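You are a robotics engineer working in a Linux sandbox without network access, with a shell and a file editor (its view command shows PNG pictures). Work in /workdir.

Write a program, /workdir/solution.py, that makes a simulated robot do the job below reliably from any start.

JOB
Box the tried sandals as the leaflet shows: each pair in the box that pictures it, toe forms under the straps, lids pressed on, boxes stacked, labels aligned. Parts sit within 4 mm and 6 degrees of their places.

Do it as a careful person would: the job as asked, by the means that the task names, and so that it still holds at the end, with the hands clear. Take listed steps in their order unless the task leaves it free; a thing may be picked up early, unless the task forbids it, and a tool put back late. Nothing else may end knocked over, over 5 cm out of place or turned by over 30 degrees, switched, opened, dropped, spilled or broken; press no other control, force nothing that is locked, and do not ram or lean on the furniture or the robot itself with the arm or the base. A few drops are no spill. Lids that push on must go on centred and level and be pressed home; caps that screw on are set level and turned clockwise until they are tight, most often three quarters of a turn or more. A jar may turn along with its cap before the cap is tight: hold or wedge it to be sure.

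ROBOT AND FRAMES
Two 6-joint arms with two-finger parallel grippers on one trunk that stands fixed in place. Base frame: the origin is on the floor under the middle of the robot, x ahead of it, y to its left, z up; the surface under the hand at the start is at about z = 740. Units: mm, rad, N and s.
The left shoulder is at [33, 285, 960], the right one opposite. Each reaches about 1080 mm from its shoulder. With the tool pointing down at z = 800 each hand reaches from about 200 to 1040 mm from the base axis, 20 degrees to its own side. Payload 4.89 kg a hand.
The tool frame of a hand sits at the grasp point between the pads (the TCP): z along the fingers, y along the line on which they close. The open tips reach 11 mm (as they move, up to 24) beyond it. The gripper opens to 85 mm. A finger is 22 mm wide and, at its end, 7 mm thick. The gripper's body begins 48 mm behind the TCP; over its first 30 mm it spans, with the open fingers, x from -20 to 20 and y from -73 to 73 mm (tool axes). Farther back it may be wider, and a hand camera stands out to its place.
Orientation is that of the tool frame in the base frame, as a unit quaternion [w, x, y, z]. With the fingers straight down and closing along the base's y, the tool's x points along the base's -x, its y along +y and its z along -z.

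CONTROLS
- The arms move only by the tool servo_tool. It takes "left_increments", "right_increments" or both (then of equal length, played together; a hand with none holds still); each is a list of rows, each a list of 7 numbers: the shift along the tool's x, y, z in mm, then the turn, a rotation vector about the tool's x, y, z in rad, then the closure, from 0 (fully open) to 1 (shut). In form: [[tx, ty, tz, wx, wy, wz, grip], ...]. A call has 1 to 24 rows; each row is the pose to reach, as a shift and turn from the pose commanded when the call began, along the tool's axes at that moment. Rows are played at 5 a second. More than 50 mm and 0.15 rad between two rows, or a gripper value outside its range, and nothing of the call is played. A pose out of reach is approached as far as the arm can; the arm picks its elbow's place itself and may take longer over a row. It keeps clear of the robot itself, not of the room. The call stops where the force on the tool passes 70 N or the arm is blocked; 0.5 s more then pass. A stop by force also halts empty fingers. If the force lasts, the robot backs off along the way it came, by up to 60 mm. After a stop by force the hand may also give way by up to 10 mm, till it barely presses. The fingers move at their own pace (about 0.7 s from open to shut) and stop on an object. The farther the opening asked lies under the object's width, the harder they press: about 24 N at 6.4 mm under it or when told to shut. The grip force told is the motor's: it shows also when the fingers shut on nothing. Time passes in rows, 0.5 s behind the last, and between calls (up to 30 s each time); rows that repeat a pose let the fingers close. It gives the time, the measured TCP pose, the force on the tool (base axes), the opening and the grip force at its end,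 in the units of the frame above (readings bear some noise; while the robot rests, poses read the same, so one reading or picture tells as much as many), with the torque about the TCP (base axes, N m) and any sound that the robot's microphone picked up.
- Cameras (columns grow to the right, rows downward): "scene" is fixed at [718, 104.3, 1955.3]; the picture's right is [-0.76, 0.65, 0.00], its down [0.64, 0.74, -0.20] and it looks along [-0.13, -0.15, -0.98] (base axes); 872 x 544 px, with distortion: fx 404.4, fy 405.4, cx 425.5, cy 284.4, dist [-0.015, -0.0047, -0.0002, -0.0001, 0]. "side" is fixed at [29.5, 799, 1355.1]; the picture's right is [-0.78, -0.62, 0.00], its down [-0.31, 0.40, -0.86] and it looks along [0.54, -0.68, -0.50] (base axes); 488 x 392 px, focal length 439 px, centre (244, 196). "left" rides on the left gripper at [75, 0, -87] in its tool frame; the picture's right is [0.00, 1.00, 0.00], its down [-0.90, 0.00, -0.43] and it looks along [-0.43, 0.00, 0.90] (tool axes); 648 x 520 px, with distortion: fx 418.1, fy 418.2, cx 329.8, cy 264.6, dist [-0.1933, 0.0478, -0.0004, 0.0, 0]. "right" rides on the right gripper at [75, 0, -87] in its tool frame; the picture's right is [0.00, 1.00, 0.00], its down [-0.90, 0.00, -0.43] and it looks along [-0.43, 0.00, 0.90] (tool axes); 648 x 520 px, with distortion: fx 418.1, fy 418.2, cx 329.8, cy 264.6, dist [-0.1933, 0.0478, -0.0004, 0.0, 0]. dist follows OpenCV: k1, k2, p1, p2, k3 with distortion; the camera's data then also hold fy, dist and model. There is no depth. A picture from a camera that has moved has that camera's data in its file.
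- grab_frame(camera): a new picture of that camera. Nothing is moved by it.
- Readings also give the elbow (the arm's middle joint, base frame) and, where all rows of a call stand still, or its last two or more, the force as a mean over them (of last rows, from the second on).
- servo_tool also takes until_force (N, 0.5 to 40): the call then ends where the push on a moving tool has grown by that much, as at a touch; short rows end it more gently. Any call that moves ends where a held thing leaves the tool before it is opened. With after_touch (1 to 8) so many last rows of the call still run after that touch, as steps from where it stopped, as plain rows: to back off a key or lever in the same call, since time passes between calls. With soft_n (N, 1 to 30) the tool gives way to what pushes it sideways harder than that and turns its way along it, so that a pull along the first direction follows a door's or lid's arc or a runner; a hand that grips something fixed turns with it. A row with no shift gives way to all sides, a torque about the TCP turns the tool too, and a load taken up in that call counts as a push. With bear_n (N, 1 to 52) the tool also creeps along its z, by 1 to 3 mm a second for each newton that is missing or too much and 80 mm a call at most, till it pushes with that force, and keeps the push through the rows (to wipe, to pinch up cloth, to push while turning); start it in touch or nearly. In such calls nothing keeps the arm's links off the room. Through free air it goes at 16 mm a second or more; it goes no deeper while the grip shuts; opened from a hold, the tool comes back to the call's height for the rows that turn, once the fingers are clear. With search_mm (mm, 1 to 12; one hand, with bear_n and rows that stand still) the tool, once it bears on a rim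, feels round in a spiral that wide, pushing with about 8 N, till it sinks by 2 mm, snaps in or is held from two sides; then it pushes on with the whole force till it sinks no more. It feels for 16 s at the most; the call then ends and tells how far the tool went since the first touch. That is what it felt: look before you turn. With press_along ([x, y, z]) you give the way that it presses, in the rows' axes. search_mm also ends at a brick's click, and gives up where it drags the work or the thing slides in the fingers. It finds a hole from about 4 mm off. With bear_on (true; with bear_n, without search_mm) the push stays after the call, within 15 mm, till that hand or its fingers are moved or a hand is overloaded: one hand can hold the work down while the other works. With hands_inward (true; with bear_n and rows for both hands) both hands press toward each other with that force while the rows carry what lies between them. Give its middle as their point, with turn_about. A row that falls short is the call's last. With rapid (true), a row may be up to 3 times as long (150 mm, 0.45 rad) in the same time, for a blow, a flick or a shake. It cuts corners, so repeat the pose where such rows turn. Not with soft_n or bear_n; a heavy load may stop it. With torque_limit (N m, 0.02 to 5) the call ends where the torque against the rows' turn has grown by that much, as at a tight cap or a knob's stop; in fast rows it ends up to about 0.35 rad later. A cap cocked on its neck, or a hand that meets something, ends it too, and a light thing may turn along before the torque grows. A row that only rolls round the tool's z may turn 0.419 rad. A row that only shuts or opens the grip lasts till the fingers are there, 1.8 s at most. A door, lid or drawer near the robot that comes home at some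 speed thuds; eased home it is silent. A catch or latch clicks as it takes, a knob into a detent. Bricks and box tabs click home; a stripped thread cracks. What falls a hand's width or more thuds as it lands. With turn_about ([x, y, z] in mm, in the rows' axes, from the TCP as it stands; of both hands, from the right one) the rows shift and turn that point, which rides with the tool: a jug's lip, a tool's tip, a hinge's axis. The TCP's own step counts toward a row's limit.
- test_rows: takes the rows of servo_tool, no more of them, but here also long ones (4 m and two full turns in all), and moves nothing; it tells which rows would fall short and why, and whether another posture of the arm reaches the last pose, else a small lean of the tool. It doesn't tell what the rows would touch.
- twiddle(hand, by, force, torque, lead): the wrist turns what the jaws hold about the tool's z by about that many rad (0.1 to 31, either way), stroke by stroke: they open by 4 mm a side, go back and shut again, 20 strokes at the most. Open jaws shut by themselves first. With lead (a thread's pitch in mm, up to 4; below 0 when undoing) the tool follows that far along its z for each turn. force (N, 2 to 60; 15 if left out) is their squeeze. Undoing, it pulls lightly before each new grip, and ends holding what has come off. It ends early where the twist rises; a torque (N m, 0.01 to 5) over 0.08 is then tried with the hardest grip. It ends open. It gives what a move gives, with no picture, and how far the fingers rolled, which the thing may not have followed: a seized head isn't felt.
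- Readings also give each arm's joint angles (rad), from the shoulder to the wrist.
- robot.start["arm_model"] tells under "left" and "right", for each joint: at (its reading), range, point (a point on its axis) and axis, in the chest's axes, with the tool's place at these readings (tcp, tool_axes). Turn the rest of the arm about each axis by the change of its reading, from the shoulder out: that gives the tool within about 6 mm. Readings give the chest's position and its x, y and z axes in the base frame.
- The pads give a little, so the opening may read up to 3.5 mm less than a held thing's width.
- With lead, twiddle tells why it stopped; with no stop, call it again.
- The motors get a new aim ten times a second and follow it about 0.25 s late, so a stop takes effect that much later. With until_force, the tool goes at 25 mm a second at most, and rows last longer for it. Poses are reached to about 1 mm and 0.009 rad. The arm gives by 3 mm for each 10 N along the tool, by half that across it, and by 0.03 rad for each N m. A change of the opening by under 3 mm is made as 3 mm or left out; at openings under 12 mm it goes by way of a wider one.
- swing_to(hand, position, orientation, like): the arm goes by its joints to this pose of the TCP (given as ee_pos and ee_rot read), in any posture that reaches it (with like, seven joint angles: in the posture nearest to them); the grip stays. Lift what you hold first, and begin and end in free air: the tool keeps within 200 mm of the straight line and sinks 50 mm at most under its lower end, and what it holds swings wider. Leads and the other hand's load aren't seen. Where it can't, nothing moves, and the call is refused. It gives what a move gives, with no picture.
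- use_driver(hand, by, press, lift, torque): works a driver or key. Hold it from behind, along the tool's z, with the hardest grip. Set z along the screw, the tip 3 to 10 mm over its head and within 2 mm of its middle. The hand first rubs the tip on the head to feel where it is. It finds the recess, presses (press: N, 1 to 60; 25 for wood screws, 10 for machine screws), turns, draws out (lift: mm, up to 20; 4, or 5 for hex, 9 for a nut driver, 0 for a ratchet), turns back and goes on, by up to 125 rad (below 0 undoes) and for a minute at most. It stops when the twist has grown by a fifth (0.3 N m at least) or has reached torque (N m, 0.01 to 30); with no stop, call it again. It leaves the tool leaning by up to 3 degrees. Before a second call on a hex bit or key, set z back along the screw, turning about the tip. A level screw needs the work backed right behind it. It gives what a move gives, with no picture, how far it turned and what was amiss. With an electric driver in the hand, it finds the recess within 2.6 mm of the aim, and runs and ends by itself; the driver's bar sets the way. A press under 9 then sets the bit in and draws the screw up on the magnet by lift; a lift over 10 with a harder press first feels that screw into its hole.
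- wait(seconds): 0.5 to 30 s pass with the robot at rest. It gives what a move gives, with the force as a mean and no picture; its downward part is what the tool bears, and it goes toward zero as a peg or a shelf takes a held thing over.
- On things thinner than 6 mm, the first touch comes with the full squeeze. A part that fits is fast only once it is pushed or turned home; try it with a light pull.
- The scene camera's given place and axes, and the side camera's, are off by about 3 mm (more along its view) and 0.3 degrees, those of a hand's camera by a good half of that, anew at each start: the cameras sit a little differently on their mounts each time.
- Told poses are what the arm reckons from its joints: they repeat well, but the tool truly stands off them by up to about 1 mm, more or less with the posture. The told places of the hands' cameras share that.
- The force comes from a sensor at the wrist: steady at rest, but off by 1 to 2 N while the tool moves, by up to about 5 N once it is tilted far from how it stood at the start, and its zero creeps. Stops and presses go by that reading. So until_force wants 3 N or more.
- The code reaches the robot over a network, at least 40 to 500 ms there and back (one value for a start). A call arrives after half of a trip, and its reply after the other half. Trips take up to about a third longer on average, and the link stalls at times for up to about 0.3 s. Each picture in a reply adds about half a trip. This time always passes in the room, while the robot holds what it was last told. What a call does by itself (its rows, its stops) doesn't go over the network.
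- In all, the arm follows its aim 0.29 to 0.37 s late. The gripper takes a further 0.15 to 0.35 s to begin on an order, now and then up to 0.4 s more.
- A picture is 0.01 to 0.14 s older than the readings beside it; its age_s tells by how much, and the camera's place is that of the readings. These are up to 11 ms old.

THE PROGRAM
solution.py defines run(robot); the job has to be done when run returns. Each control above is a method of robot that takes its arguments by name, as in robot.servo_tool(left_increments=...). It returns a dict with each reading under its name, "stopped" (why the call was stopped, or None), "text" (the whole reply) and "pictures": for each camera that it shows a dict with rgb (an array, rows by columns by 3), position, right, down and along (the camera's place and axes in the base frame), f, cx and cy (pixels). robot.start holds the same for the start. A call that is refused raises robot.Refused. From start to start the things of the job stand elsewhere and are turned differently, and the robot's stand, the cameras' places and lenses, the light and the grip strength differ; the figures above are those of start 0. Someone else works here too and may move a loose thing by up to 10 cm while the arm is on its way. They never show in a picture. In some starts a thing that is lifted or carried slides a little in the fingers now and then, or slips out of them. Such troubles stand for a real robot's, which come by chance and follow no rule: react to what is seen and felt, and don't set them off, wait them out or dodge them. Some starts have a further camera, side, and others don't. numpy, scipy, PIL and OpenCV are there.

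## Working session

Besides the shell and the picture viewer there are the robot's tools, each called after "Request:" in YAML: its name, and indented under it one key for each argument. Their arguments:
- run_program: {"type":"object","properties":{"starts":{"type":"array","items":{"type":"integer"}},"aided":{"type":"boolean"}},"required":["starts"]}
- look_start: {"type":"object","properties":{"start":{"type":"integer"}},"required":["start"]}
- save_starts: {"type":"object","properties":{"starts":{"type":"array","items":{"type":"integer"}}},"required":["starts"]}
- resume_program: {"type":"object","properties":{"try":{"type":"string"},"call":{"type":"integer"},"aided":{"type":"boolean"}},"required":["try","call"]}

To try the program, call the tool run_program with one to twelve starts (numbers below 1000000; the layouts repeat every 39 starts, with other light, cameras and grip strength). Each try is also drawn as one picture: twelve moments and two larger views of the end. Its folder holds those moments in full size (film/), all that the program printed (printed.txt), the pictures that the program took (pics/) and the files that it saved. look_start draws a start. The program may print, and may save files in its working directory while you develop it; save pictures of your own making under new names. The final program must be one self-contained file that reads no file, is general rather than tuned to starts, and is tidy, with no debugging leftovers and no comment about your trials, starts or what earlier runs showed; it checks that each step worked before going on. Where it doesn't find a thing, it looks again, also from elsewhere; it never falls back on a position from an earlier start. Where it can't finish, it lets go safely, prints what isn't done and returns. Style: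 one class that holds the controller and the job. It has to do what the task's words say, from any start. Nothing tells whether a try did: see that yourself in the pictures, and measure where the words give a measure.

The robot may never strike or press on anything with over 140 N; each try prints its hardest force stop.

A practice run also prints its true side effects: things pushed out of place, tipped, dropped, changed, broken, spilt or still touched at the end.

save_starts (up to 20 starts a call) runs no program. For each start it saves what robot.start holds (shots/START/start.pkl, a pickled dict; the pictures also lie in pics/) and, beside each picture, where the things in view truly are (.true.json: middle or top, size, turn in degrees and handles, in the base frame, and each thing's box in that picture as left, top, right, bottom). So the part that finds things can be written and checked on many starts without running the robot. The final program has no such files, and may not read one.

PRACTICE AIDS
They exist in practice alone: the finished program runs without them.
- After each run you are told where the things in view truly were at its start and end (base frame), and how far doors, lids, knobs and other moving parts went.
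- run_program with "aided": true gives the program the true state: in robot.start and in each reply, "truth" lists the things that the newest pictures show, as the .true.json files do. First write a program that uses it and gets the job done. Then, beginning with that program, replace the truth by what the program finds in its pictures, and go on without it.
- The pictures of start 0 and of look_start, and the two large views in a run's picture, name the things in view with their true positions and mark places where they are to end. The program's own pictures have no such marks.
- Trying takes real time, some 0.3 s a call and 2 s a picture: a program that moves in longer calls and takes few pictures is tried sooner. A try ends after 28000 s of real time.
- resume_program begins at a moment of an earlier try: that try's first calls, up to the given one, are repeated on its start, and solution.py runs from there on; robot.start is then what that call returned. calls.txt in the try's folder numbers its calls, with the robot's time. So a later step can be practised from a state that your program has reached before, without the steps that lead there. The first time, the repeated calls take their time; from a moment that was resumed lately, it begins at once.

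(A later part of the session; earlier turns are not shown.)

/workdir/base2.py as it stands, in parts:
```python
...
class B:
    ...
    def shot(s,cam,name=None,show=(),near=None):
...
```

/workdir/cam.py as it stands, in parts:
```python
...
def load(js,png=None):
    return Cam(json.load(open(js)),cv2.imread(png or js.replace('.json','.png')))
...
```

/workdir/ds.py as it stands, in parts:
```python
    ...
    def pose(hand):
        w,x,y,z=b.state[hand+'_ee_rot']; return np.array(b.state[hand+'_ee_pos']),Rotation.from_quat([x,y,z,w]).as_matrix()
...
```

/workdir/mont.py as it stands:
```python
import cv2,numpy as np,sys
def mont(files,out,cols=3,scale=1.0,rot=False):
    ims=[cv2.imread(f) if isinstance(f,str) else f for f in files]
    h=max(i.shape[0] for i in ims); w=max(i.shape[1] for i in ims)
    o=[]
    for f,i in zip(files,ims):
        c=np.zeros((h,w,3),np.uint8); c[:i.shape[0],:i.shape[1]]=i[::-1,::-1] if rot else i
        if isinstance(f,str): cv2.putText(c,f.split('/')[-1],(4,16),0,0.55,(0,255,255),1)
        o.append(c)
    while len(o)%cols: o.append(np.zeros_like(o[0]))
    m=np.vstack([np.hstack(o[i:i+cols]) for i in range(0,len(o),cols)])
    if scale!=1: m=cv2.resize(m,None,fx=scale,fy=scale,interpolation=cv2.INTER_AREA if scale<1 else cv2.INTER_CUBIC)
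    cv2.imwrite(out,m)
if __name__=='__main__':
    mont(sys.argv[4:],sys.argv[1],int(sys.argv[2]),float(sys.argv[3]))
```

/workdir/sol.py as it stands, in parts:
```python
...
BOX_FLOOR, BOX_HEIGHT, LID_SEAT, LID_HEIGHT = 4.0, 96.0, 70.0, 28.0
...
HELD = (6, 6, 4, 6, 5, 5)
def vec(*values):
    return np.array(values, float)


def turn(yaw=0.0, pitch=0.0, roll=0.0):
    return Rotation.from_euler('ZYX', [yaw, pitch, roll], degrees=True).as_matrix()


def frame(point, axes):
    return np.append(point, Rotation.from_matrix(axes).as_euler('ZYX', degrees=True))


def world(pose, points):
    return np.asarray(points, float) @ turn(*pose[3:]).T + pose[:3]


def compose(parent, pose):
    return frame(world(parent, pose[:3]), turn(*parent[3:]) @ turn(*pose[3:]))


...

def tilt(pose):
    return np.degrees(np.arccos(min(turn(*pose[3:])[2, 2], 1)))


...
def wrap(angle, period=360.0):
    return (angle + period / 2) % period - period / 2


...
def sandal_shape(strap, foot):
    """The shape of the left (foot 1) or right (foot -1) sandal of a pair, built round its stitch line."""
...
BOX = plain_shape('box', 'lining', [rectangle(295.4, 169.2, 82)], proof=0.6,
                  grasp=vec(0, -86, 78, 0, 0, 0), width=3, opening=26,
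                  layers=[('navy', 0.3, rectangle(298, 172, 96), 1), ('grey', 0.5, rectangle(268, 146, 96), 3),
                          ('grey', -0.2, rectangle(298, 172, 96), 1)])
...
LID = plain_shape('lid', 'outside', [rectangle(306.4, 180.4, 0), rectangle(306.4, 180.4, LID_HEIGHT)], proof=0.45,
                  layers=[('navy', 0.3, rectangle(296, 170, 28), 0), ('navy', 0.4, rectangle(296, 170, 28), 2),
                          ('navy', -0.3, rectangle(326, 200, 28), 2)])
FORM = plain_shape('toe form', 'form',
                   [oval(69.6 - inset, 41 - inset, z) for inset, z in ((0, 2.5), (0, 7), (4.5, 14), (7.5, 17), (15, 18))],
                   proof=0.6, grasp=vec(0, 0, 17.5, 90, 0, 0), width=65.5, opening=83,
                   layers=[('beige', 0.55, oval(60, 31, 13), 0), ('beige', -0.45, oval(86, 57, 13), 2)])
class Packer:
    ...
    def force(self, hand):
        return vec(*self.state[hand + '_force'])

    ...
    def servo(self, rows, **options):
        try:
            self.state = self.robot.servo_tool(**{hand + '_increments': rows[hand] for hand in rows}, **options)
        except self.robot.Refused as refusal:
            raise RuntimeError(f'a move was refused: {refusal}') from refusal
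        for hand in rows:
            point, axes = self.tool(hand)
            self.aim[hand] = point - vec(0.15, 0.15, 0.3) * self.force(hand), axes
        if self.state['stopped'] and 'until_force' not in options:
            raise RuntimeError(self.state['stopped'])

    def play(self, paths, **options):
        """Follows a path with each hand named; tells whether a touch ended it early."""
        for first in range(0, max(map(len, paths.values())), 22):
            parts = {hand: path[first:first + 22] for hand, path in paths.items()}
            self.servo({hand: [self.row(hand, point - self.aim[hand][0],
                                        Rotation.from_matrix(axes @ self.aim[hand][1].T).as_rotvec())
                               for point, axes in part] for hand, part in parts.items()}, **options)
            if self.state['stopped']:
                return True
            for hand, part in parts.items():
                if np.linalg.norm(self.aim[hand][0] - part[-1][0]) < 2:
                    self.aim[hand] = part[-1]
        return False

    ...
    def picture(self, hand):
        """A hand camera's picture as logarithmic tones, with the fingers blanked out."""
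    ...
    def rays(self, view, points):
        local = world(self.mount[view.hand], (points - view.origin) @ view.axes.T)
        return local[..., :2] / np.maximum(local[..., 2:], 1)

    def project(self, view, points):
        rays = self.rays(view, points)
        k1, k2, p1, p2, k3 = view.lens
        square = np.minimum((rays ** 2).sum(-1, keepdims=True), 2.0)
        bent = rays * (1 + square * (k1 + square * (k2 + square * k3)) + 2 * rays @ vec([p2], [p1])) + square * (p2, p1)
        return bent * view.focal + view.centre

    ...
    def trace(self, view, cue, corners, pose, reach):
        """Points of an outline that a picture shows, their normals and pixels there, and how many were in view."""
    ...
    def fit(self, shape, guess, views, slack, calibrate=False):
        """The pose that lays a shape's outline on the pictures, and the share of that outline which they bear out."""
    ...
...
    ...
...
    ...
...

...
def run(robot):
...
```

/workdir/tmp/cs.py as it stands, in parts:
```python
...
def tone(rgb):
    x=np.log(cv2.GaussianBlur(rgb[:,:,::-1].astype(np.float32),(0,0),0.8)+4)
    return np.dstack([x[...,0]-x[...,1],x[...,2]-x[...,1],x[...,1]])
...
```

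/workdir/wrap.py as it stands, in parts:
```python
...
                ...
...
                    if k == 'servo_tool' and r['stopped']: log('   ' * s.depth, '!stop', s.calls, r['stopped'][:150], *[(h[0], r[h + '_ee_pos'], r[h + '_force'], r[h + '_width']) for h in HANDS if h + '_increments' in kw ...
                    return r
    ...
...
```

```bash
        return any(kind is shape and apart(pose, place) < 35 for kind, place in self.settled)

    def candidates(self, shape, guess, near):
        """Places to look for a thing: where it should be, where the overview shows one, and so again after a new survey."""
        if guess is not None:
            yield guess
        for fresh in (False, True):
            if fresh:
                self.survey()
            for level in (BOARD, self.ceiling - BOX_HEIGHT + 10)[:1 + fresh]:
                poses = self.search(shape, self.overview, vec(600, 0, level), 620)
                yield from sorted((pose for pose in poses if not self.is_settled(shape, pose)), key=lambda pose: apart(pose, near))

    def find(self, shape, guess, near, hand=None):
        for place in self.candidates(shape, guess, near):
            looker = hand if hand and place is guess else self.nearer_hand(place)
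            pose, view = self.inspect(looker, shape, place)
            if pose is not None:
                return looker, pose, view
        raise LookupError(f'no {shape.name} was found')

    def refresh(self, hand, thing):
        """Measures a box or a boxed sandal anew with this hand's camera."""
        for _ in range(2):
            pose, _ = self.inspect(hand, thing.shape, thing.pose)
            if pose is None:
                break
            moved, thing.pose = apart(pose, thing.pose), pose
            if moved < 15:
                return pose
        thing.pose = self.find(thing.shape, None, thing.pose)[1]
        return thing.pose

    def read_label(self, box):
        """Turns a box's frame to have the label at its back; tells how much more coral than teal the label shows."""
        hand = self.nearer_hand(box.pose)
        face = np.stack(np.meshgrid([-150], np.arange(-55, 56), np.arange(15, 70)), -1)[:, 0]
        for half_turn in (0, 180):
            pose = box.pose + (0, 0, 0, half_turn, 0, 0)
            camera = world(pose, (-235, 0, 260)) + (0, 70 * SIDE[hand], 0)
            view = self.look_from(hand, camera, pose[3])
            tone = self.sample(view, self.project(view, world(pose, face)))
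            if np.nanmean(colour('navy', tone)) < 0.5:
                box.pose = pose
                return np.nanmean(colour('coral', tone) - colour('teal', tone))
        raise LookupError('no label was found on a box')

    def calibrate(self, hand, box):
        """Learns the camera's colour cast and how it sits on the hand, from views of the empty box."""
        views = []
        for distance, yaw in ((280, 90), (330, 0), (280, -90), (190, -90)):
            views.append(self.look_at(hand, world(box.pose, (0, 0, BOX_HEIGHT)), distance, box.pose[3] + yaw))
            box.pose, proof = self.fit(BOX, box.pose, views, LEVEL)
        floor = np.stack(np.meshgrid(np.arange(-100, 100, 4), np.arange(-50, 50, 4), [BOX_FLOOR]), -1)[:, :, 0]
        self.white[hand] += np.nanmedian(self.sample(views[0], self.project(views[0], world(box.pose, floor))), (0, 1))
        box.pose, proof = self.fit(BOX, box.pose, views, LEVEL, calibrate=True)
        if proof < 0.75:
            raise RuntimeError('the views of the box do not agree')

    def find_boxes(self):
        self.survey()
        boxes = []
        for guess in self.search(BOX, self.overview, vec(600, 0, BOARD), 620)[:2]:
            guess[3] = wrap(guess[3], 180)
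            boxes.append(SimpleNamespace(shape=BOX, pose=guess))
            self.refresh(self.nearer_hand(guess), boxes[-1])
        if len(boxes) < 2:
            raise LookupError('two boxes were not found')
        lagoon, coral = sorted(boxes, key=self.read_label)
        for hand in HANDS:
            self.calibrate(hand, coral)
        return coral, lagoon

    # Handling with one hand

    @staticmethod
    def tool_at(pose, rise=0.0):
        return pose[:3] + (0, 0, rise), turn(*pose[3:]) @ DOWN

    def held_pose(self, hand, grasp):
        point, axes = self.tool(hand)
        return compose(frame(point, axes @ DOWN), relative(grasp, np.zeros(6)))

    def holding(self):
        width = self.state[self.load.hand + '_width']
        return abs(width - self.load.shape.width) < 7 and width > self.opening[self.load.hand] + 1.2

    def pick(self, hand, shape, pose, view, floor):
        """Takes a thing after a last look from just above it."""
        self.opening[hand] = shape.opening
        grasp = self.grasp_for(hand, shape, pose)
        above = compose(pose, grasp)
        self.travel({hand: self.tool_at(vec(*above[:4], 0, 0), 55)})
        pose = self.measure(shape, pose, [view, self.picture(hand)], floor)
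        if pose is None:
            raise RuntimeError(f'the {shape.name} has moved')
        tool = compose(pose, grasp)
        self.move({hand: self.tool_at(compose(tool, vec(0, 0, 40, 0, 0, 0)))})
        self.move({hand: self.tool_at(tool)}, step=5, until_force=6)
        if np.linalg.norm(self.tool(hand)[0] - tool[:3]) > 4:
            raise RuntimeError(f'something is in the way to the {shape.name}')
        self.set_opening([hand], max(shape.width - 8, 0))
        point, axes = self.tool(hand)
        self.load = SimpleNamespace(hand=hand, shape=shape, source=tool, grasp=relative(pose, frame(point, axes @ DOWN)))
        if not self.holding():
            raise RuntimeError(f'the {shape.name} was missed')

    def check_load(self):
        """Sees how the held thing sits in the fingers."""
        load = self.load
        if not self.holding():
            raise RuntimeError(f'the {load.shape.name} slipped out')
        pose, proof = self.fit(load.shape, self.held_pose(load.hand, load.grasp), [self.picture(load.hand)], HELD)
        if proof > 0.6 * load.shape.proof:
            point, axes = self.tool(load.hand)
            load.grasp = relative(pose, frame(point, axes @ DOWN))

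    def set_down(self, goal):
        """Carries the held thing to a goal, correcting for how it sits at each stage, and lets go of it there."""
        load, hand = self.load, self.load.hand
        if load.shape is FORM and abs(wrap(load.grasp[3] - 90)) > 90:
            goal = compose(goal, vec(0, 0, 0, 180, 0, 0))
        hanging = load.grasp[2] + 8
        hover = self.ceiling + 22 - goal[2]
        self.travel({hand: self.tool_at(compose(goal, load.grasp), hover)}, hanging)
        for _ in range(3):
            self.check_load()
            self.move({hand: self.tool_at(compose(goal, load.grasp), hover)})
            if not self.move({hand: self.tool_at(compose(goal, load.grasp), 9)}, step=5, until_force=5):
                break
            self.move({hand: (self.aim[hand][0] + (0, 0, goal[2] + hover - self.held_pose(hand, load.grasp)[2]), self.aim[hand][1])})
        else:
            raise RuntimeError(f'something is in the way of the {load.shape.name}')
        self.check_load()
        self.move({hand: self.tool_at(compose(goal, load.grasp), 5)}, step=3, until_force=6)
        self.move({hand: self.tool_at(compose(goal, load.grasp), -0.3)}, step=2, until_force=5)
        self.release()

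    def release(self):
        load, self.load = self.load, None
        self.set_opening([load.hand], min(load.shape.width + 18, load.shape.opening))

    def recover(self):
        """Puts back what is still held and lifts the hands clear; tells where a lost thing was last held."""
        lost = None
        if self.load:
            hand = self.load.hand
            lost = self.held_pose(hand, self.load.grasp)
            if self.holding():
                lost = compose(self.load.source, relative(self.load.grasp, np.zeros(6)))
                self.travel({hand: self.tool_at(self.load.source, 25)}, self.load.grasp[2] + 8)
                self.move({hand: self.tool_at(self.load.source)}, step=4, until_force=5)
            self.release()
        for hand in HANDS:
            self.travel({hand: (self.reachable(hand, (*self.aim[hand][0][:2], max(self.aim[hand][0][2], self.ceiling + 45))),
                                self.aim[hand][1])})
        return lost

    def install(self, shape, parent, place, limit, guess=None):
        """Brings a thing to its place in a parent's frame, and takes it again until it is seen to lie there."""
        hand = None
        for attempt in range(8):
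            try:
                hand, pose, view = self.find(shape, guess, compose(parent.pose, place), hand)
                guess = pose
                goal = compose(self.refresh(hand, parent), place)
                error = relative(goal, pose)
                allowed = limit * (1 + attempt / 7)
                if (np.hypot(*error[:2] * ((0.3, 1) if shape is FORM else 1)) < allowed and abs(error[2]) < 3
                        and abs(wrap(error[3], shape.period)) < allowed and tilt(error) < 5):
                    return hand, pose
                self.pick(hand, shape, pose, view, pose[2])
                self.set_down(goal)
                guess = goal
            except RuntimeError:
                lost = self.recover()
                if lost is not None:
                    guess = vec(*lost[:2], BOARD, lost[3], 0, 0)
        raise RuntimeError(f'the {shape.name} could not be put in its place')

    # Toe forms

    def form_in_sandal(self, hand, sandal, guess):
        """Looks under the straps from the heel; gives the form's pose in the sandal's frame."""
        self.opening[hand] = 85.3
        view = self.look_from(hand, world(sandal.pose, (-115, 0, 200)), sandal.pose[3])
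        pose = self.measure(sandal.shape, sandal.pose, [view], sandal.pose[2])
        if pose is None:
            raise RuntimeError(f'the {sandal.shape.name} has moved')
        sandal.pose = pose
        form, proof = self.fit(FORM, compose(pose, vec(*guess[:2], footbed(guess[0]) + 0.4, guess[3], 0, 0)), [view], (6, 4, 0.3, 4, 0.3, 0.3))
        if proof < 0.15:
            raise RuntimeError('the toe form is not on the footbed')
        form = relative(pose, form)
        form[3] = wrap(form[3], 180)
        return form

    def push(self, hand, sandal, start, stop):
        """Slides shut fingertips along the footbed, leaning away from the box's wall first and from the straps last."""
        def tool(x, y, rise=0.0):
            axes = turn(*sandal.pose[3:]) @ turn(0, np.interp(x, (-112, -85, -40), (14, 0, -6))) @ turn(90) @ DOWN
            return world(sandal.pose, (x, y, footbed(x) + 2 + rise)) - tip_length(0) * axes[:, 2], axes

        self.opening[hand] = 0
        behind = start[0] - 10
        self.travel({hand: tool(behind, start[1], 35)})
        self.move({hand: tool(behind, start[1])}, step=5, until_force=4)
        if np.linalg.norm(self.tool(hand)[0] - tool(behind, start[1])[0]) > 3:
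            raise RuntimeError('something is in the way behind the toe form')
        marks = np.linspace(behind, stop[0], int((stop[0] - behind) / 3) + 2)
        path = [tool(x, np.interp(x, (start[0], stop[0]), (start[1], stop[1]))) for x in marks]
        self.play({hand: path + path[-1:] * 2})
        self.move({hand: tool(stop[0] - 6, stop[1], 3)})

    def slide_form(self, hand, sandal, form):
        """Pushes a form from the heel under the straps, in stages with a look after each."""
        line, lead = FORM_OUTWARD * sandal.shape.foot, 42.0
        for _ in range(7):
            form = self.form_in_sandal(hand, sandal, form)
            if form[0] > FORM_HOME - 1.2:
                return form
            x = FORM_HOME if form[0] > FORM_HOME - 12 else min(form[0] + 42, FORM_HOME - 7)
            y = form[1] + np.clip(line - form[1], -0.1 * (x - form[0]), 0.1 * (x - form[0]))
            self.push(hand, sandal, (form[0] - lead, form[1]), (x - lead, y))
            form = vec(x, y, *form[2:])
        return form

    def insert_form(self, sandal):
        place = vec(FORM_START, FORM_OUTWARD * sandal.shape.foot, footbed(FORM_START), 0, 0, 0)
        hand, pose = self.install(FORM, sandal, place, 1.2)
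        form = self.slide_form(hand, sandal, relative(sandal.pose, pose))
        self.settled.append((FORM, compose(sandal.pose, form)))

    # Lids

    @staticmethod
    def lid_ends(lid, half, rise=0.0):
        """Tool poses at the ends of a lid whose x points to the left hand, cameras outward, leaning for reach."""
        return {hand: (world(lid, (SIDE[hand] * half, 0, 27)) + (0, 0, rise),
                       turn(*lid[3:]) @ turn(0, 0, -LID_LEAN) @ turn(90 + 90 * SIDE[hand]) @ DOWN) for hand in HANDS}

    def between_hands(self):
        left, right = (self.tool(hand)[0] for hand in HANDS)
        x, y, z = left - right
        return vec(*(left + right) / 2 - (0, 0, 27), np.degrees(np.arctan2(y, x)), -np.degrees(np.arctan2(z, np.hypot(x, y))), 0)

    def carry(self, shift=(0, 0, 0), angle=0.0, count=10):
        """Moves the lid that both hands press between them."""
        middle = (self.tool('left')[0] - self.tool('right')[0]) / 2
        shares = [*np.arange(1, count + 1) / count, 1, 1]
        self.servo({hand: [self.row(hand, vec(*shift) * share, vec(0, 0, np.radians(angle) * share)) for share in shares] for hand in HANDS},
                   hands_inward=True, bear_n=12, turn_about=[float(value) for value in self.aim['right'][1].T @ middle])
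        if not 322 < np.linalg.norm(self.tool('left')[0] - self.tool('right')[0]) < 334:
            raise RuntimeError('the lid is not between the hands')

    def carry_to(self, point, yaw):
        start = self.between_hands()
        stages = int(np.ceil(max(np.linalg.norm(point - start[:3]) / 130, abs(wrap(yaw - start[3])) / 15.5, 0.1)))
        for left in range(stages, 0, -1):
            now = self.between_hands()
            self.carry((point - now[:3]) / left, wrap(yaw - now[3]) / left, 12)

    def take_lid(self, lid, view):
        for hand in HANDS:
            self.opening[hand] = 68.0
        self.travel(self.lid_ends(lid, 173, 60))
        for hand in HANDS:
            seen, proof = self.fit(LID, lid, [self.picture(hand)], LEVEL)
            if proof < 0.3 or apart(seen, lid) > 6:
                raise RuntimeError('the lid has moved')
        if self.move(self.lid_ends(lid, 173), step=5, until_force=6):
            raise RuntimeError('something is in the way to the lid')
        self.carry(count=8)

    def drop_lid(self):
        self.move(self.lid_ends(self.between_hands(), 174), step=4)
        self.move(self.lid_ends(self.between_hands(), 174, 45))

    def fit_lid(self, box):
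        """Carries the held lid over the box, lines up their corners and lowers it."""
        start = self.between_hands()
        hover = box.pose[2] + BOX_HEIGHT + 20
        yaw = start[3] + wrap(box.pose[3] - start[3] - 45, 180) + 45
        self.carry_to(start[:3] + (0, 0, 45 if start[2] < hover - 60 else 0), start[3])
        self.carry_to(vec(start[0], start[1] / 2 if start[2] < hover - 60 else start[1], hover), start[3])
        self.carry_to(vec(*box.pose[:2] - (30, 0), hover), start[3])
        self.carry_to(vec(*box.pose[:2] - (30, 0), hover), yaw)
        self.carry_to(vec(*box.pose[:2], hover - 8), yaw)
        for _ in range(5):
            views = [self.picture(hand) for hand in HANDS]
            lid, lid_proof = self.fit(LID, self.between_hands(), views, (0.7, 5, 3, 2, 1, 2))
            walls, walls_proof = self.fit(WALLS, box.pose, views, (3, 3, 0.5, 1, 0.1, 0.1))
            shift, angle = walls[:2] - lid[:2], wrap(walls[3] - lid[3], 180)
            if np.linalg.norm(shift) + 2.7 * abs(angle) < 0.7:
                break
            self.carry((*shift, 0), angle, 3)
        self.carry((0, 0, box.pose[2] + LID_SEAT - 2 - lid[2]), count=16)
        return vec(*box.pose[:2], box.pose[2] + LID_SEAT, yaw, 0, 0)

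    def press_lid(self, hand, lid):
        self.opening[hand] = 0
        top = world(lid, (0, 0, LID_HEIGHT + tip_length(0)))
        axes = turn(self.heading(hand, top)) @ DOWN
        self.travel({hand: (top + (0, 0, 12), axes)})
        self.move({hand: (top - (0, 0, 4), axes)}, step=3, until_force=4)
        self.servo({hand: [self.row(hand, np.zeros(3), np.zeros(3))] * 12}, bear_n=52)
        pressed = self.force(hand)[2]
        self.move({hand: (top + (0, 0, 12), axes)}, step=4)
        if pressed < 46:
            raise RuntimeError('the lid was not pressed hard enough')

    def close(self, box):
        """Sets a lid on a box, presses it home and sees that it sits."""
        guess, pressed = None, False
        for _ in range(7):
            try:
                hand, lid, view = self.find(LID, guess, box.pose)
                guess, error = lid, relative(box.pose, lid)
                if np.hypot(*error[:2]) < 8 and error[2] < LID_SEAT + 3.5 and tilt(lid) < 2:
                    if pressed:
                        self.settled.append((LID, lid))
                        return lid
                    self.press_lid(hand, lid)
                    pressed = True
                    continue
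                if apart(lid, box.pose) > 100:
                    self.refresh(hand, box)
                    lid = frame(lid[:3], turn(*lid[3:]) @ turn(0 if np.sin(np.radians(lid[3])) > 0 else 180))
                pressed = False
                self.take_lid(lid, view)
                guess = self.fit_lid(box)
                self.drop_lid()
            except RuntimeError:
                self.recover()
        raise RuntimeError('the lid could not be put on')

    # The job

    def fill(self, box, strap):
        sandals = []
        for foot in (1, -1):
            shape = sandal_shape(strap, foot)
            _, pose = self.install(shape, box, vec(0, 43 * foot, BOX_FLOOR, 90 - 90 * foot, 0, 0), 1.3)
            sandals.append(SimpleNamespace(shape=shape, pose=pose))
        for sandal in sandals:
            self.insert_form(sandal)

    def stack(self, box, lid):
        self.install(BOX, SimpleNamespace(shape=LID, pose=lid), vec(0, 0, LID_HEIGHT, 0, 0, 0), 1.3, box.pose)

    def work(self):
        coral, lagoon = self.find_boxes()
        self.fill(coral, 'coral')
        lid = self.close(coral)
        lid[3] = coral.pose[3] + wrap(lid[3] - coral.pose[3], 180)
        _, lagoon.pose = self.install(BOX, SimpleNamespace(shape=LID, pose=lid), vec(0, 0, LID_HEIGHT, 0, 0, 0), 1.3, lagoon.pose)
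        self.ceiling += LID_SEAT + LID_HEIGHT
        self.fill(lagoon, 'teal')
        self.close(lagoon)
        self.park(*HANDS)


def run(robot):
    Packer(robot).work()
E
cat > wrap.py <<'E'


# ---- development wrapper ----
import pickle, time, traceback, functools
np.set_printoptions(precision=1, suppress=True, linewidth=220)
LOG = open('log.txt', 'w')
def log(*a, out=False):
    s = ' '.join(str(x) for x in a); LOG.write(s + '\n'); LOG.flush()
    if out: print(s)
HEIGHT = {'coral': 26, 'teal': 24.5, 'toe': 9, 'box': 48, 'lid': 14}
def versus(shape, pose, truth):
    key = shape.name.split()[0]
    want = {'coral': 'coral slide', 'teal': 'teal cross', 'toe': 'toe form', 'box': 'sandal box', 'lid': 'lid'}[key]
    c = world(pose, (0, 0, HEIGHT[key])); L = [t for t in truth or [] if want in t['name']]
    if not L: return ''
    t = min(L, key=lambda t: np.linalg.norm(c - t['centre']))
    return f"ERR {c - t['centre']} {wrap(pose[3] - t['yaw'] - (90 if key in ('box', 'lid') else 0), shape.period):.1f} ttilt {t['tilt']}"
class Dev(Packer):
    n = 0; calls = 0; depth = 0
    def __init__(s, robot):
        class R:
            start = robot.start; Refused = robot.Refused
            def __getattr__(_, k):
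                def f(**kw):
                    r = getattr(robot, k)(**kw); s.calls += 1; s.reply = r
                    if k == 'servo_tool' and r['stopped']: log('   ' * s.depth, '!stop', s.calls, r['stopped'][:150], *[(h[0], r[h + '_ee_pos'], r[h + '_force'], r[h + '_width']) for h in HANDS if h + '_increments' in kw])
                    return r
                return f
        super().__init__(R())
    def picture(s, hand):
        v = super().picture(hand); s.n += 1; v.n = s.n; v.truth = s.reply.get('truth'); shot = s.reply['pictures'][hand]
        cv2.imwrite(f'v{s.n:03d}.png', shot['rgb'][:, :, ::-1])
        pickle.dump(dict(shot={k: x for k, x in shot.items() if k != 'rgb'}, hand=hand, truth=v.truth, mount=s.mount, white=s.white,
                         state={k: x for k, x in s.state.items() if k.endswith(('pos', 'rot', 'width'))}), open(f'v{s.n:03d}.pkl', 'wb'))
        return v
    def fit(s, shape, guess, views, slack, *a, **k):
        p, q = super().fit(shape, guess, views, slack, *a, **k)
        log('   ' * s.depth, 'fit', shape.name, [v.n for v in views], 'g', guess, '->', p, f'q {q:.2f}', versus(shape, p, views[-1].truth))
        return p, q
    def servo(s, rows, **o):
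        super().servo(rows, **o)
        if o.get('bear_n'): log('   ' * s.depth, 'bear', s.between_hands() if len(rows) > 1 else '', *[(h[0], s.state[h + '_ee_pos'], s.state[h + '_force']) for h in rows])
    def play(s, paths, **o):
        r = super().play(paths, **o)
        for h, p in paths.items():
            if not r and np.linalg.norm(s.tool(h)[0] - p[-1][0]) > 2.5: log('   ' * s.depth, '!short', s.calls, h, p[-1][0], s.tool(h)[0], s.force(h))
        return r
def brief(x):
    return x.name if hasattr(x, 'name') else x.shape.name if hasattr(x, 'pose') else f'v{x.n}' if hasattr(x, 'tone') else '(' + ', '.join(map(brief, x)) + ')' if isinstance(x, tuple) else str(x)
def traced(name):
    inner = getattr(Packer, name)
    def f(s, *a, **k):
        log('   ' * s.depth, f'> {name} c{s.calls} t{s.state["time"]:.0f}', brief(a)); s.depth += 1
        try: r = inner(s, *a, **k)
        except Exception as e:
            if not getattr(e, 'told', 0): log(f'   EXC in {name} c{s.calls} v{s.n}:', str(e)[:110], out=True); e.told = 1
            raise
        finally: s.depth -= 1
        if r is not None: log('   ' * s.depth, f'< {name}', brief(r))
        if name == 'pick': log('   ' * s.depth, '< pick w', s.state[a[0] + '_width'], s.force(a[0]), 'grasp', s.load.grasp)
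        if name == 'calibrate': log('   ' * s.depth, '< mount', np.round(s.mount[a[0]], 2).tolist(), np.round(s.white[a[0]], 2).tolist())
        return r
    setattr(Dev, name, f)
for name in TRACED if 'TRACED' in globals() else 'survey read_label calibrate find install pick set_down recover form_in_sandal push take_lid fit_lid drop_lid press_lid close fill insert_form'.split():
    if hasattr(Packer, name): traced(name)
def run(robot):
    d = Dev(robot)
    try: d.work()
    except Exception: log(traceback.format_exc()[-700:], out=True)
    log(f'calls {d.calls} pictures {d.n} time {d.state["time"]:.0f} cpu {time.process_time():.0f}', out=True)
E
cat sol.py wrap.py > solution.py; python -c "
import ast;ast.parse(open('solution.py').read())"
```

```text
(no output)
```

```bash
cd /workdir; cat > ed.py <<'E'
def edit(*pairs,f='/workdir/sol.py'):
    s=open(f).read()
    for a,b in pairs:
        assert s.count(a)==1,(s.count(a),a)
        s=s.replace(a,b)
    open(f,'w').write(s)
def swap(start,end,new,f='/workdir/sol.py'):
    s=open(f).read(); assert s.count(start)==1,(s.count(start),start)
    a=s.index(start); b=s.index(end,a+len(start)); open(f,'w').write(s[:a]+new+s[b:])
E
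python - <<'E'
from ed import *
edit(("""            for hand, part in parts.items():
                if np.linalg.norm(self.aim[hand][0] - part[-1][0]) < 2:
                    self.aim[hand] = part[-1]
""",""),
("""            self.aim[hand] = point - vec(0.15, 0.15, 0.3) * self.force(hand), axes
""","""            force = self.force(hand)
            self.aim[hand] = point - vec(0.15, 0.15, 0.3) * force * (np.abs(force) > 3), axes
"""),
("""        if pose is not None:
            pose[3] = guess[3] + wrap(pose[3] - guess[3], shape.period)
            pose[4:] *= 1
        return pose, view
""","""        return (None if pose is None else facing(shape, pose, guess[3])), view
"""),
("""def tilt(pose):""","""def facing(shape, pose, yaw):
    \"\"\"The pose, turned by half where the shape looks the same that way and its x then lies nearer to the yaw.\"\"\"
    flip = shape.period == 180 and abs(wrap(pose[3] - yaw)) > 90
    return compose(pose, vec(0, 0, 0, 180 * flip, 0, 0))


def tilt(pose):"""),
("                return looker, pose, view\n","                return looker, pose if place is guess else facing(shape, pose, near[3]), view\n"),
("abs(wrap(error[3], shape.period)) < allowed","abs(wrap(error[3], 180 if shape is FORM else 360)) < allowed"),
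("vec(0, 0, 40, 0, 0, 0)","vec(0, 0, 45, 0, 0, 0)"),
("lid = frame(lid[:3], turn(*lid[3:]) @ turn(0 if np.sin(np.radians(lid[3])) > 0 else 180))","lid = facing(LID, lid, 90)"),
("""        lid = self.close(coral)
        lid[3] = coral.pose[3] + wrap(lid[3] - coral.pose[3], 180)
""","""        lid = facing(LID, self.close(coral), coral.pose[3])
"""),
("""    def stack(self, box, lid):
        self.install(BOX, SimpleNamespace(shape=LID, pose=lid), vec(0, 0, LID_HEIGHT, 0, 0, 0), 1.3, box.pose)

""",""))
E
cat sol.py wrap.py > solution.py
```

```text
(no output)
```

Request:
run_program:
  starts: [7]
  aided: true

```text
start 7: the program ran to its end; ended at 353 s after 187 calls; force stops 0; side effects: none; picture: runs/022_start7/film.png
truly, at the start (base frame, mm): coral slide sandal middle [493.0, -461.0, 773.0], turned -10.0 degrees; toe form middle [735.0, 385.0, 758.0], turned -174.0 degrees; coral slide sandal middle [537.0, 270.0, 775.0], turned 177.0 degrees; toe form middle [732.0, -458.0, 756.0], turned -56.0 degrees; lagoon sandal box middle [540.0, -113.0, 797.0], turned -90.0 degrees; teal cross-strap sandal middle [554.0, 427.0, 774.0], turned -4.0 degrees; toe form middle [842.0, 416.0, 758.0], turned -89.0 degrees; teal cross-strap sandal middle [537.0, -280.0, 774.0], turned 3.0 degrees; toe form middle [830.0, -452.0, 756.0], turned 6.0 degrees; navy box lid middle [812.0, 167.0, 763.0], turned 180.0 degrees; navy box lid middle [812.0, -177.0, 763.0], turned 180.0 degrees; coral sandal box middle [540.0, 103.0, 797.0], turned -90.0 degrees; returns board middle [640.0, -5.0, 744.0], turned -90.0 degrees; number one cube middle [680.0, -534.0, 754.0], turned -88.0 degrees; number nine cube middle [742.0, -534.0, 754.0], turned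 -89.0 degrees; number nine cube middle [680.0, -596.0, 754.0], turned -94.0 degrees
truly, at the end (base frame, mm): coral slide sandal middle [550.0, 144.0, 779.0], turned 1.0 degrees; toe form middle [735.0, 385.0, 758.0], turned -174.0 degrees; coral slide sandal middle [537.0, 270.0, 775.0], turned 177.0 degrees; toe form middle [732.0, -458.0, 756.0], turned -56.0 degrees; lagoon sandal box middle [540.0, -113.0, 797.0], turned -90.0 degrees; teal cross-strap sandal middle [554.0, 427.0, 774.0], turned -4.0 degrees; toe form middle [842.0, 416.0, 758.0], turned -89.0 degrees; teal cross-strap sandal middle [537.0, -280.0, 774.0], turned 3.0 degrees; toe form middle [830.0, -452.0, 756.0], turned 6.0 degrees; navy box lid middle [812.0, 167.0, 763.0], turned 180.0 degrees; navy box lid middle [812.0, -177.0, 763.0], turned 180.0 degrees; coral sandal box middle [546.0, 106.0, 797.0], turned -90.0 degrees; returns board middle [640.0, -5.0, 744.0], turned -90.0 degrees; display ticket middle [611.0, 397.0, 503.0], turned -90.0 degrees; display board middle [765.0, -10.0, 487.0], turned -90.0 degrees; sign pole middle [830.0, 400.0, 583.0], turned 90.0 degrees
   EXC in install c187 v59: the coral left sandal could not be put in its place
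ion.py", line 814, in work
    self.fill(coral, 'coral')
    ~~~~~~~~~^^^^^^^^^^^^^^^^
  File "solution.py", line 878, in f
    try: r = inner(s, *a, **k)
             ~~~~~^^^^^^^^^^^^
  File "solution.py", line 807, in fill
    _, pose = self.install(shape, box, vec(0, 43 * foot, BOX_FLOOR, 90 - 90 * foot, 0, 0), 1.3)
              ~~~~~~~~~~~~^^^^^^^^^^^^^^^^^^^^^^^^^^^^^^^^^^^^^^^^^^^^^^^^^^^^^^^^^^^^^^^^^^^^^
  File "solution.py", line 878, in f
    try: r = inner(s, *a, **k)
             ~~~~~^^^^^^^^^^^^
  File "solution.py", line 643, in install
    raise RuntimeError(f'the {shape.name} could not be put in its place')
RuntimeError: the coral left sandal could not be put in its place

calls 187 pictures 59 time 352 cpu 13
```

```bash
cd /workdir; sed 's/  */ /g' runs/022_start7/log.txt | cut -c1-210 | head -70
```

```text
 > survey c0 t0 ()
 fit box [7] g [ 541. -113. 749. 0. 0. 0.] -> [ 540.5 -110. 747.1 -0.3 0.1 0.1] q 0.98 ERR [ 0.5 2.9 -1.9] -0.3 ttilt 0
 fit box [7] g [ 540.5 -110. 749. -0.3 0. 0. ] -> [ 540.5 -110.1 748.7 -0.3 -0. -0. ] q 0.93 ERR [ 0.5 2.9 -0.3] -0.3 ttilt 0
 fit box [8] g [535. 103. 749. 0. 0. 0.] -> [540.9 103.3 747.4 -0.3 -0.2 0. ] q 0.98 ERR [ 0.7 0.3 -1.6] -0.3 ttilt 0
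 fit box [8] g [540.9 103.3 749. -0.3 0. 0. ] -> [540.9 103.3 748.7 -0.2 0. 0. ] q 0.98 ERR [ 0.9 0.3 -0.3] -0.2 ttilt 0
 > read_label c15 t28 (box)
 < read_label -0.0071355564067704155
 > read_label c18 t36 (box)
 < read_label 0.016757113301021573
 > calibrate c21 t43 (left, box)
 fit box [11] g [540.9 103.3 748.7 -0.2 0. 0. ] -> [538.5 101.5 748.4 -0.3 0. 0. ] q 0.97 ERR [-1.5 -1.5 -0.6] -0.3 ttilt 0
 fit box [11, 12] g [538.5 101.5 748.4 -0.3 0. 0. ] -> [538.5 101.6 748.1 -0.2 0. -0. ] q 0.68 ERR [-1.5 -1.4 -0.9] -0.2 ttilt 0
 fit box [11, 12, 13] g [538.5 101.6 748.1 -0.2 0. -0. ] -> [538.7 103.2 747.9 -0.2 -0. 0. ] q 0.61 ERR [-1.3 0.2 -1.1] -0.2 ttilt 0
 fit box [11, 12, 13, 14] g [538.7 103.2 747.9 -0.2 -0. 0. ] -> [540.3 103.3 747.6 -0.3 -0. 0. ] q 0.67 ERR [ 0.3 0.2 -1.4] -0.3 ttilt 0
 fit box [11, 12, 13, 14] g [540.3 103.3 747.6 -0.3 -0. 0. ] -> [539.5 102.4 747.6 -0.3 -0. 0. ] q 0.98 ERR [-0.5 -0.6 -1.4] -0.3 ttilt 0
 < mount [0.02, -1.12, -0.38, 0.06, 0.14, -0.05] [-0.0, -0.07, 5.01]
 > calibrate c29 t59 (right, box)
 !short 30 left [ 330. 560. 1080.] [ 332.2 561.5 1078.3] [0.1 0. 0.1]
 !short 31 right [ 539.6 129.8 1036.6] [ 541.1 129.6 1033.1] [-0.1 0.1 0.5]
 fit box [15] g [539.5 102.4 747.6 -0.3 -0. 0. ] -> [540.3 105.5 747.3 -0.3 -0. 0. ] q 0.96 ERR [ 0.3 2.5 -1.7] -0.3 ttilt 0
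 fit box [15, 16] g [540.3 105.5 747.3 -0.3 -0. 0. ] -> [540.4 105.4 747.2 -0.3 -0. 0. ] q 0.60 ERR [ 0.4 2.4 -1.8] -0.3 ttilt 0
 fit box [15, 16, 17] g [540.4 105.4 747.2 -0.3 -0. 0. ] -> [540.4 102.7 747.1 -0.3 -0. 0. ] q 0.52 ERR [ 0.4 -0.3 -1.9] -0.3 ttilt 0
 fit box [15, 16, 17, 18] g [540.4 102.7 747.1 -0.3 -0. 0. ] -> [540.4 101.6 746.9 -0.3 -0. -0. ] q 0.63 ERR [ 0.4 -1.4 -2.1] -0.3 ttilt 0
 fit box [15, 16, 17, 18] g [540.4 101.6 746.9 -0.3 -0. -0. ] -> [540.4 103.4 746.9 -0.2 -0. -0. ] q 0.98 ERR [ 0.4 0.4 -2.1] -0.2 ttilt 0
 < mount [0.36, 1.51, 0.91, 0.07, -0.09, -0.04] [0.04, -0.06, 4.94]
 > fill c38 t80 (box, coral)
 > install c38 t80 (coral left sandal, box, [ 0. 43. 4. 0. 0. 0.], 1.3)
 > find c38 t80 (coral left sandal, None, [540.6 146.4 750.9 -0.2 -0. -0. ], None)
 fit coral left sandal [19] g [535. 268. 749. 180. 0. 0.] -> [539.5 264.3 740. 178.7 -0.1 7.7] q 0.14 ERR [ 2.6 -2.2 -9.3] 1.7 ttilt 0
 fit coral left sandal [19] g [537. 273. 749. 180. 0. 0.] -> [536.3 264.5 739.3 179.6 0.3 3.5] q 0.14 ERR [-0.8 -3.9 -9.7] 2.6 ttilt 0
 fit coral left sandal [20] g [ 490. -452. 749. 355. 0. 0.] -> [ 494. -457.6 745. 349.9 1.1 6.7] q 0.75 ERR [ 0.9 0.3 -2.2] -0.1 ttilt 8
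 < find (right, [ 494. -457.6 745. -10.1 1.1 6.7], v20)
 fit box [21] g [540.4 103.4 746.9 -0.2 -0. -0. ] -> [540.3 103.5 747.1 -0.2 0.1 0.1] q 0.99 ERR [ 0.4 0.4 -1.9] -0.2 ttilt 0
 fit box [21] g [540.3 103.5 746.9 -0.2 0. 0. ] -> [540.3 103.4 747. -0.2 0. 0. ] q 0.99 ERR [ 0.3 0.4 -2. ] -0.2 ttilt 0
 > pick c46 t105 (right, coral left sandal, [ 494. -457.6 745. -10.1 1.1 6.7], v20, 744.9963447215522)
 fit coral left sandal [20, 22] g [ 494. -457.6 745. -10.1 1.1 6.7] -> [ 494.4 -457.6 745.5 -9.9 1.8 6.5] q 0.73 ERR [ 1.7 0.4 -1.7] 0.1 ttilt 8
 < pick w 61.9 [-0.7 0.3 5.9] grasp [34.9 -1.3 50.7 94. 0.2 -0.1]
 > set_down c51 t117 ([540.5 146.4 751. -0.2 0. 0. ])
 fit coral left sandal [23] g [540.9 146.8 869.2 -0.3 0.1 0. ] -> [537.9 155.8 856. -4. -3.3 7.3] q 0.50 ERR [ -4.8 6.6 -15.3] -3.0 ttilt 1
 fit coral left sandal [24] g [540.1 146.1 759.8 -0.3 0.1 -0.1] -> [540.2 146.9 759.6 -0.4 -0.1 2.7] q 0.51 ERR [ -5.8 3.7 -15.4] -3.4 ttilt 7
 > find c61 t138 (coral left sandal, [540.5 146.4 751. -0.2 0. 0. ], [540.5 146.4 751. -0.2 0. 0. ], right)
 fit coral left sandal [25] g [540.5 146.4 751. -0.2 0. 0. ] -> [547.4 141.8 750.8 2.3 -0. -0.3] q 0.75 ERR [ 0.4 -0.1 -2.2] -0.7 ttilt 0
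 fit coral left sandal [25] g [547.4 141.8 751. 2.3 0. 0. ] -> [547.5 141.8 751. 2.3 0. -0. ] q 0.76 ERR [ 0.5 -0.2 -2. ] -0.7 ttilt 0
 < find (right, [547.5 141.8 751. 2.3 0. -0. ], v25)
 fit box [26] g [540.3 103.4 747. -0.2 0. 0. ] -> [540.4 103.4 746.7 -0.2 0.1 -0. ] q 0.98 ERR [ 0.5 0.4 -2.3] -0.2 ttilt 0
 fit box [26] g [540.4 103.4 747. -0.2 0. 0. ] -> [540.4 103.4 746.9 -0.2 0. -0. ] q 0.98 ERR [ 0.4 0.4 -2.1] -0.2 ttilt 0
 > pick c65 t143 (right, coral left sandal, [547.5 141.8 751. 2.3 0. -0. ], v25, 750.9913335387674)
 fit coral left sandal [25, 27] g [547.5 141.8 751. 2.3 0. -0. ] -> [547.8 141.8 751.2 2.4 0.4 -0.7] q 0.74 ERR [ 0.9 0.1 -1.8] -0.6 ttilt 0
 fit coral left sandal [25, 27] g [547.8 141.8 751. 2.4 0. 0. ] -> [547.4 142. 751.1 2.2 0. -0. ] q 0.74 ERR [ 0.4 -0. -1.9] -0.8 ttilt 0
 < pick w 62.6 [-2. -0.4 5.8] grasp [34.9 0.5 51.2 93.8 0.2 -0.2]
 > set_down c70 t153 ([540.6 146.4 750.9 -0.2 0. -0. ])
 fit coral left sandal [28] g [540.5 146.2 868.2 -0.1 0.3 -0.2] -> [537.1 154.4 856. -3.1 -2.2 5. ] q 0.48 ERR [ -4. 6.2 -14.1] -3.1 ttilt 0
 fit coral left sandal [29] g [540.3 147. 760.1 -0.3 0.2 -0.2] -> [540.6 148.9 758.2 -0.4 0.5 3.6] q 0.51 ERR [ -4.2 4.3 -15.9] -2.4 ttilt 6
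 > find c79 t169 (coral left sandal, [540.6 146.4 750.9 -0.2 0. -0. ], [540.6 146.4 750.9 -0.2 0. -0. ], right)
 fit coral left sandal [30] g [540.6 146.4 750.9 -0.2 0. -0. ] -> [546.2 140.4 750.6 1. 0. -0.4] q 0.75 ERR [ 1.2 0.6 -2.4] -0.0 ttilt 0
 fit coral left sandal [30] g [546.2 140.4 750.9 1. 0. 0. ] -> [546.2 140.5 750.9 1. -0. -0. ] q 0.75 ERR [ 1.2 0.5 -2.1] -0.0 ttilt 0
 < find (right, [546.2 140.5 750.9 1. -0. -0. ], v30)
 fit box [31] g [540.4 103.4 746.9 -0.2 0. -0. ] -> [540.9 103.8 747.1 -0.3 0.1 -0.1] q 0.98 ERR [-0.1 -0.1 -1.9] -0.3 ttilt 0
 fit box [31] g [540.9 103.8 746.9 -0.3 0. 0. ] -> [540.9 103.9 747. -0.3 0. -0. ] q 0.98 ERR [-0.1 -0.1 -2. ] -0.3 ttilt 0
 > pick c83 t173 (right, coral left sandal, [546.2 140.5 750.9 1. -0. -0. ], v30, 750.8733913201311)
 fit coral left sandal [30, 32] g [546.2 140.5 750.9 1. -0. -0. ] -> [546.5 140.5 750.9 1. 0.4 -0.5] q 0.74 ERR [ 1.7 0.7 -2.1] 0.0 ttilt 0
 fit coral left sandal [30, 32] g [546.5 140.5 750.9 1. 0. 0. ] -> [546.2 140.6 750.9 0.9 0. -0. ] q 0.74 ERR [ 1.3 0.6 -2.1] -0.1 ttilt 0
 < pick w 61.9 [-1.1 -0.4 5. ] grasp [35.9 0.2 51.3 94. -0.1 -0.4]
 > set_down c88 t184 ([541.1 146.9 751. -0.3 0. -0. ])
 fit coral left sandal [33] g [541.4 146.8 868.5 -0.3 -0. -0.2] -> [541. 157.7 851.6 -5.2 -6.8 8.2] q 0.55 ERR [ -5.3 6.3 -14.8] -3.2 ttilt 3
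 fit coral left sandal [34] g [541.5 147.3 759.4 -0.4 -0.5 -0.1] -> [542.5 148.6 758.6 -0.1 0.8 2.1] q 0.54 ERR [ -5.2 3.6 -16.5] -3.1 ttilt 8
 > find c97 t200 (coral left sandal, [541.1 146.9 751. -0.3 0. -0. ], [541.1 146.9 751. -0.3 0. -0. ], right)
 fit coral left sandal [35] g [541.1 146.9 751. -0.3 0. -0. ] -> [547.7 141.9 750.5 2.6 0.1 -0.3] q 0.75 ERR [ 0.7 0. -2.5] -0.4 ttilt 0
 fit coral left sandal [35] g [547.7 141.9 751. 2.6 0. 0. ] -> [547.7 141.9 750.9 2.6 0. -0. ] q 0.76 ERR [ 0.7 -0.1 -2.1] -0.4 ttilt 0
 < find (right, [547.7 141.9 750.9 2.6 0. -0. ], v35)
```

```bash
cd /workdir; cat > rp.py <<'E'
import pickle,cv2,numpy as np,importlib,sys
from sol import *
from mont import mont
np.set_printoptions(precision=1,suppress=True,linewidth=200)
src=open('wrap.py').read(); exec(src[src.index('HEIGHT = '):src.index('class Dev')])
class Off(Packer):
    def __init__(s,run): s.run=run if run.startswith('runs') else 'runs/'+run; s.robot=s; s.settled=[]
    def view(s,n):
        d=pickle.load(open(f'{s.run}/v{n:03d}.pkl','rb')); s.state=d['state']; s.mount=d['mount']; s.white=d['white']
        s.shot=dict(d['shot'],rgb=cv2.imread(f'{s.run}/v{n:03d}.png')[:,:,::-1].copy()); v=s.picture(d['hand']); v.rgb=s.shot['rgb']; v.truth=d['truth']; v.n=n; return v
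    def grab_frame(s,camera): return {'pictures':{camera:s.shot}}
    def draw(s,v,shape=None,pose=None,im=None,which='fine',reach=3,gain=1):
        if im is None:
            im=np.clip(v.rgb[:,:,::-1]*float(gain),0,255).astype(np.uint8); m=np.isnan(v.tone[...,0]); im[m]=im[m]//2+np.uint8([0,40,0])
            cv2.putText(im,str(v.n),(4,16),0,.6,(0,255,255),1)
        if shape is not None:
            cue,c=getattr(shape,which); px=s.project(v,world(pose,c)); 
            if cue in('outside','form'):
                o=cv2.convexHull(s.rays(v,world(pose,c)).astype(np.float32),returnPoints=False)[:,0]; c=c[o]
            c=np.vstack([np.linspace(a,b,30 if len(c)<12 else 2) for a,b in zip(c,np.roll(c,-1,0))]); px=s.project(v,world(pose,c))
            cv2.polylines(im,[np.clip(px*16,-1e5,1e5).astype(np.int32)],True,(255,255,0),1,cv2.LINE_AA,4)
            p,n,seen,_=s.trace(v,*getattr(shape,which),pose,reach); e=((s.project(v,world(pose,p))-seen)*n).sum(1)
            for q,x in zip(seen,e): cv2.circle(im,(int(q[0]*16),int(q[1]*16)),20,(0,255,0) if abs(x)<1.2 else (0,0,255),-1,cv2.LINE_AA,4)
        return im
E
python - <<'E'
from rp import *
o=Off('022_start7'); v=o.view(23); sh=sandal_shape('coral',1)
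g=vec(540.9,146.8,869.2,-0.3,0.1,0); p,q=o.fit(sh,g,[v],HELD); print(p,q,[t for t in v.truth if 'coral sl' in t['name']])
mont([o.draw(v,sh,g,which='rough',reach=20),o.draw(v,sh,p)],'tmp/m.png',2)
E
```

```text
[537.9 155.8 856.   -4.   -3.3   7.3] 0.49238578680203043 [{'name': 'coral slide sandal', 'centre': [541.0, 146.0, 897.0], 'size': [239.0, 80.0, 52.0], 'yaw': -1.0, 'tilt': 1, 'foot_top_z': [870.0, 924.0]}, {'name': 'coral slide sandal', 'centre': [537.0, 270.0, 775.0], 'size': [239.0, 80.0, 52.0], 'yaw': 177.0, 'tilt': 0, 'foot_top_z': [749.0, 801.0]}]
```

View /workdir/tmp/m.png

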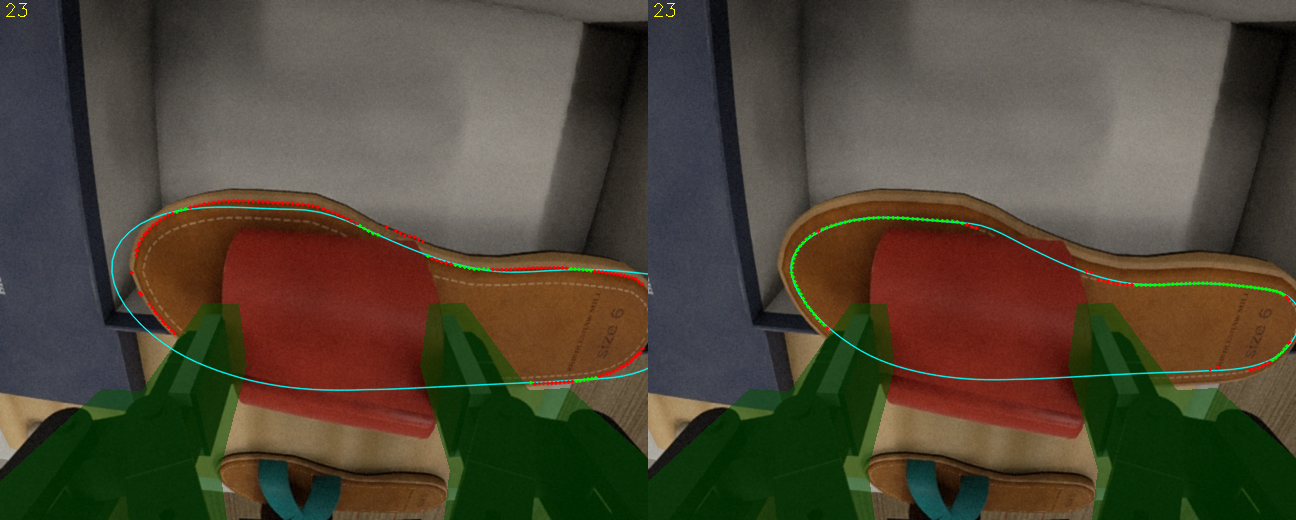

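```bash
cd /workdir; python - <<'E'
from rp import *
import copy
o=Off('022_start7'); sh=sandal_shape('coral',1)
for n,g in((23,vec(540.9,146.8,869.2,-0.3,0.1,0)),(28,vec(540.5,146.2,868.2,-.1,.3,-.2))):
  v=o.view(n); print(o.state['right_width'])
  for k in(0.96,.94,.92,.9,.88,.86):
    s2=copy.copy(sh); f=lambda e:(e[0],(e[1]-(35.5,0,0))*(k,1,1)+(35.5,0,0)); s2.rough=f(sh.rough); s2.fine=f(sh.fine)
    p,q=o.fit(s2,g,[v],HELD); print(k,p,'%.2f'%q,versus(sh,p,v.truth))
E
```

```text
61.9
0.96 [540.4 154.3 859.5  -2.9  -1.    7.3] 0.60 ERR [ -1.2   5.1 -11.8] -1.9 ttilt 1
0.94 [541.1 153.1 861.5  -2.5  -0.5   6.1] 0.66 ERR [-0.3  4.3 -9.7] -1.5 ttilt 1
0.92 [541.5 151.5 863.8  -2.3  -0.2   4.5] 0.71 ERR [ 0.3  3.4 -7.3] -1.3 ttilt 1
0.9 [541.8 149.8 866.1  -2.    0.    2.9] 0.72 ERR [ 0.8  2.5 -4.9] -1.0 ttilt 1
0.88 [542.2 148.1 868.6  -1.7   0.4   1.2] 0.72 ERR [ 1.3  1.5 -2.4] -0.7 ttilt 1
0.86 [542.5 146.3 871.2  -1.4   0.8  -0.6] 0.71 ERR [1.9 0.5 0.2] -0.4 ttilt 1
61.9
0.96 [539.4 153.4 858.9  -2.4  -0.8   5.7] 0.57 ERR [ -1.    4.9 -11.2] -2.4 ttilt 0
0.94 [540.3 152.2 860.8  -2.   -0.2   4.4] 0.66 ERR [ 0.2  4.2 -9.3] -2.0 ttilt 0
0.92 [541.  150.8 862.8  -1.7   0.2   3. ] 0.70 ERR [ 1.1  3.4 -7.2] -1.7 ttilt 0
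0.9 [541.4 149.1 865.3  -1.4   0.6   1.2] 0.72 ERR [ 1.6  2.5 -4.7] -1.4 ttilt 0
0.88 [541.7 147.4 867.8  -1.1   0.9  -0.4] 0.72 ERR [ 2.2  1.6 -2.2] -1.1 ttilt 0
0.86 [542.1 145.6 870.3  -0.8   1.3  -2.1] 0.72 ERR [2.7 0.6 0.3] -0.8 ttilt 0
```

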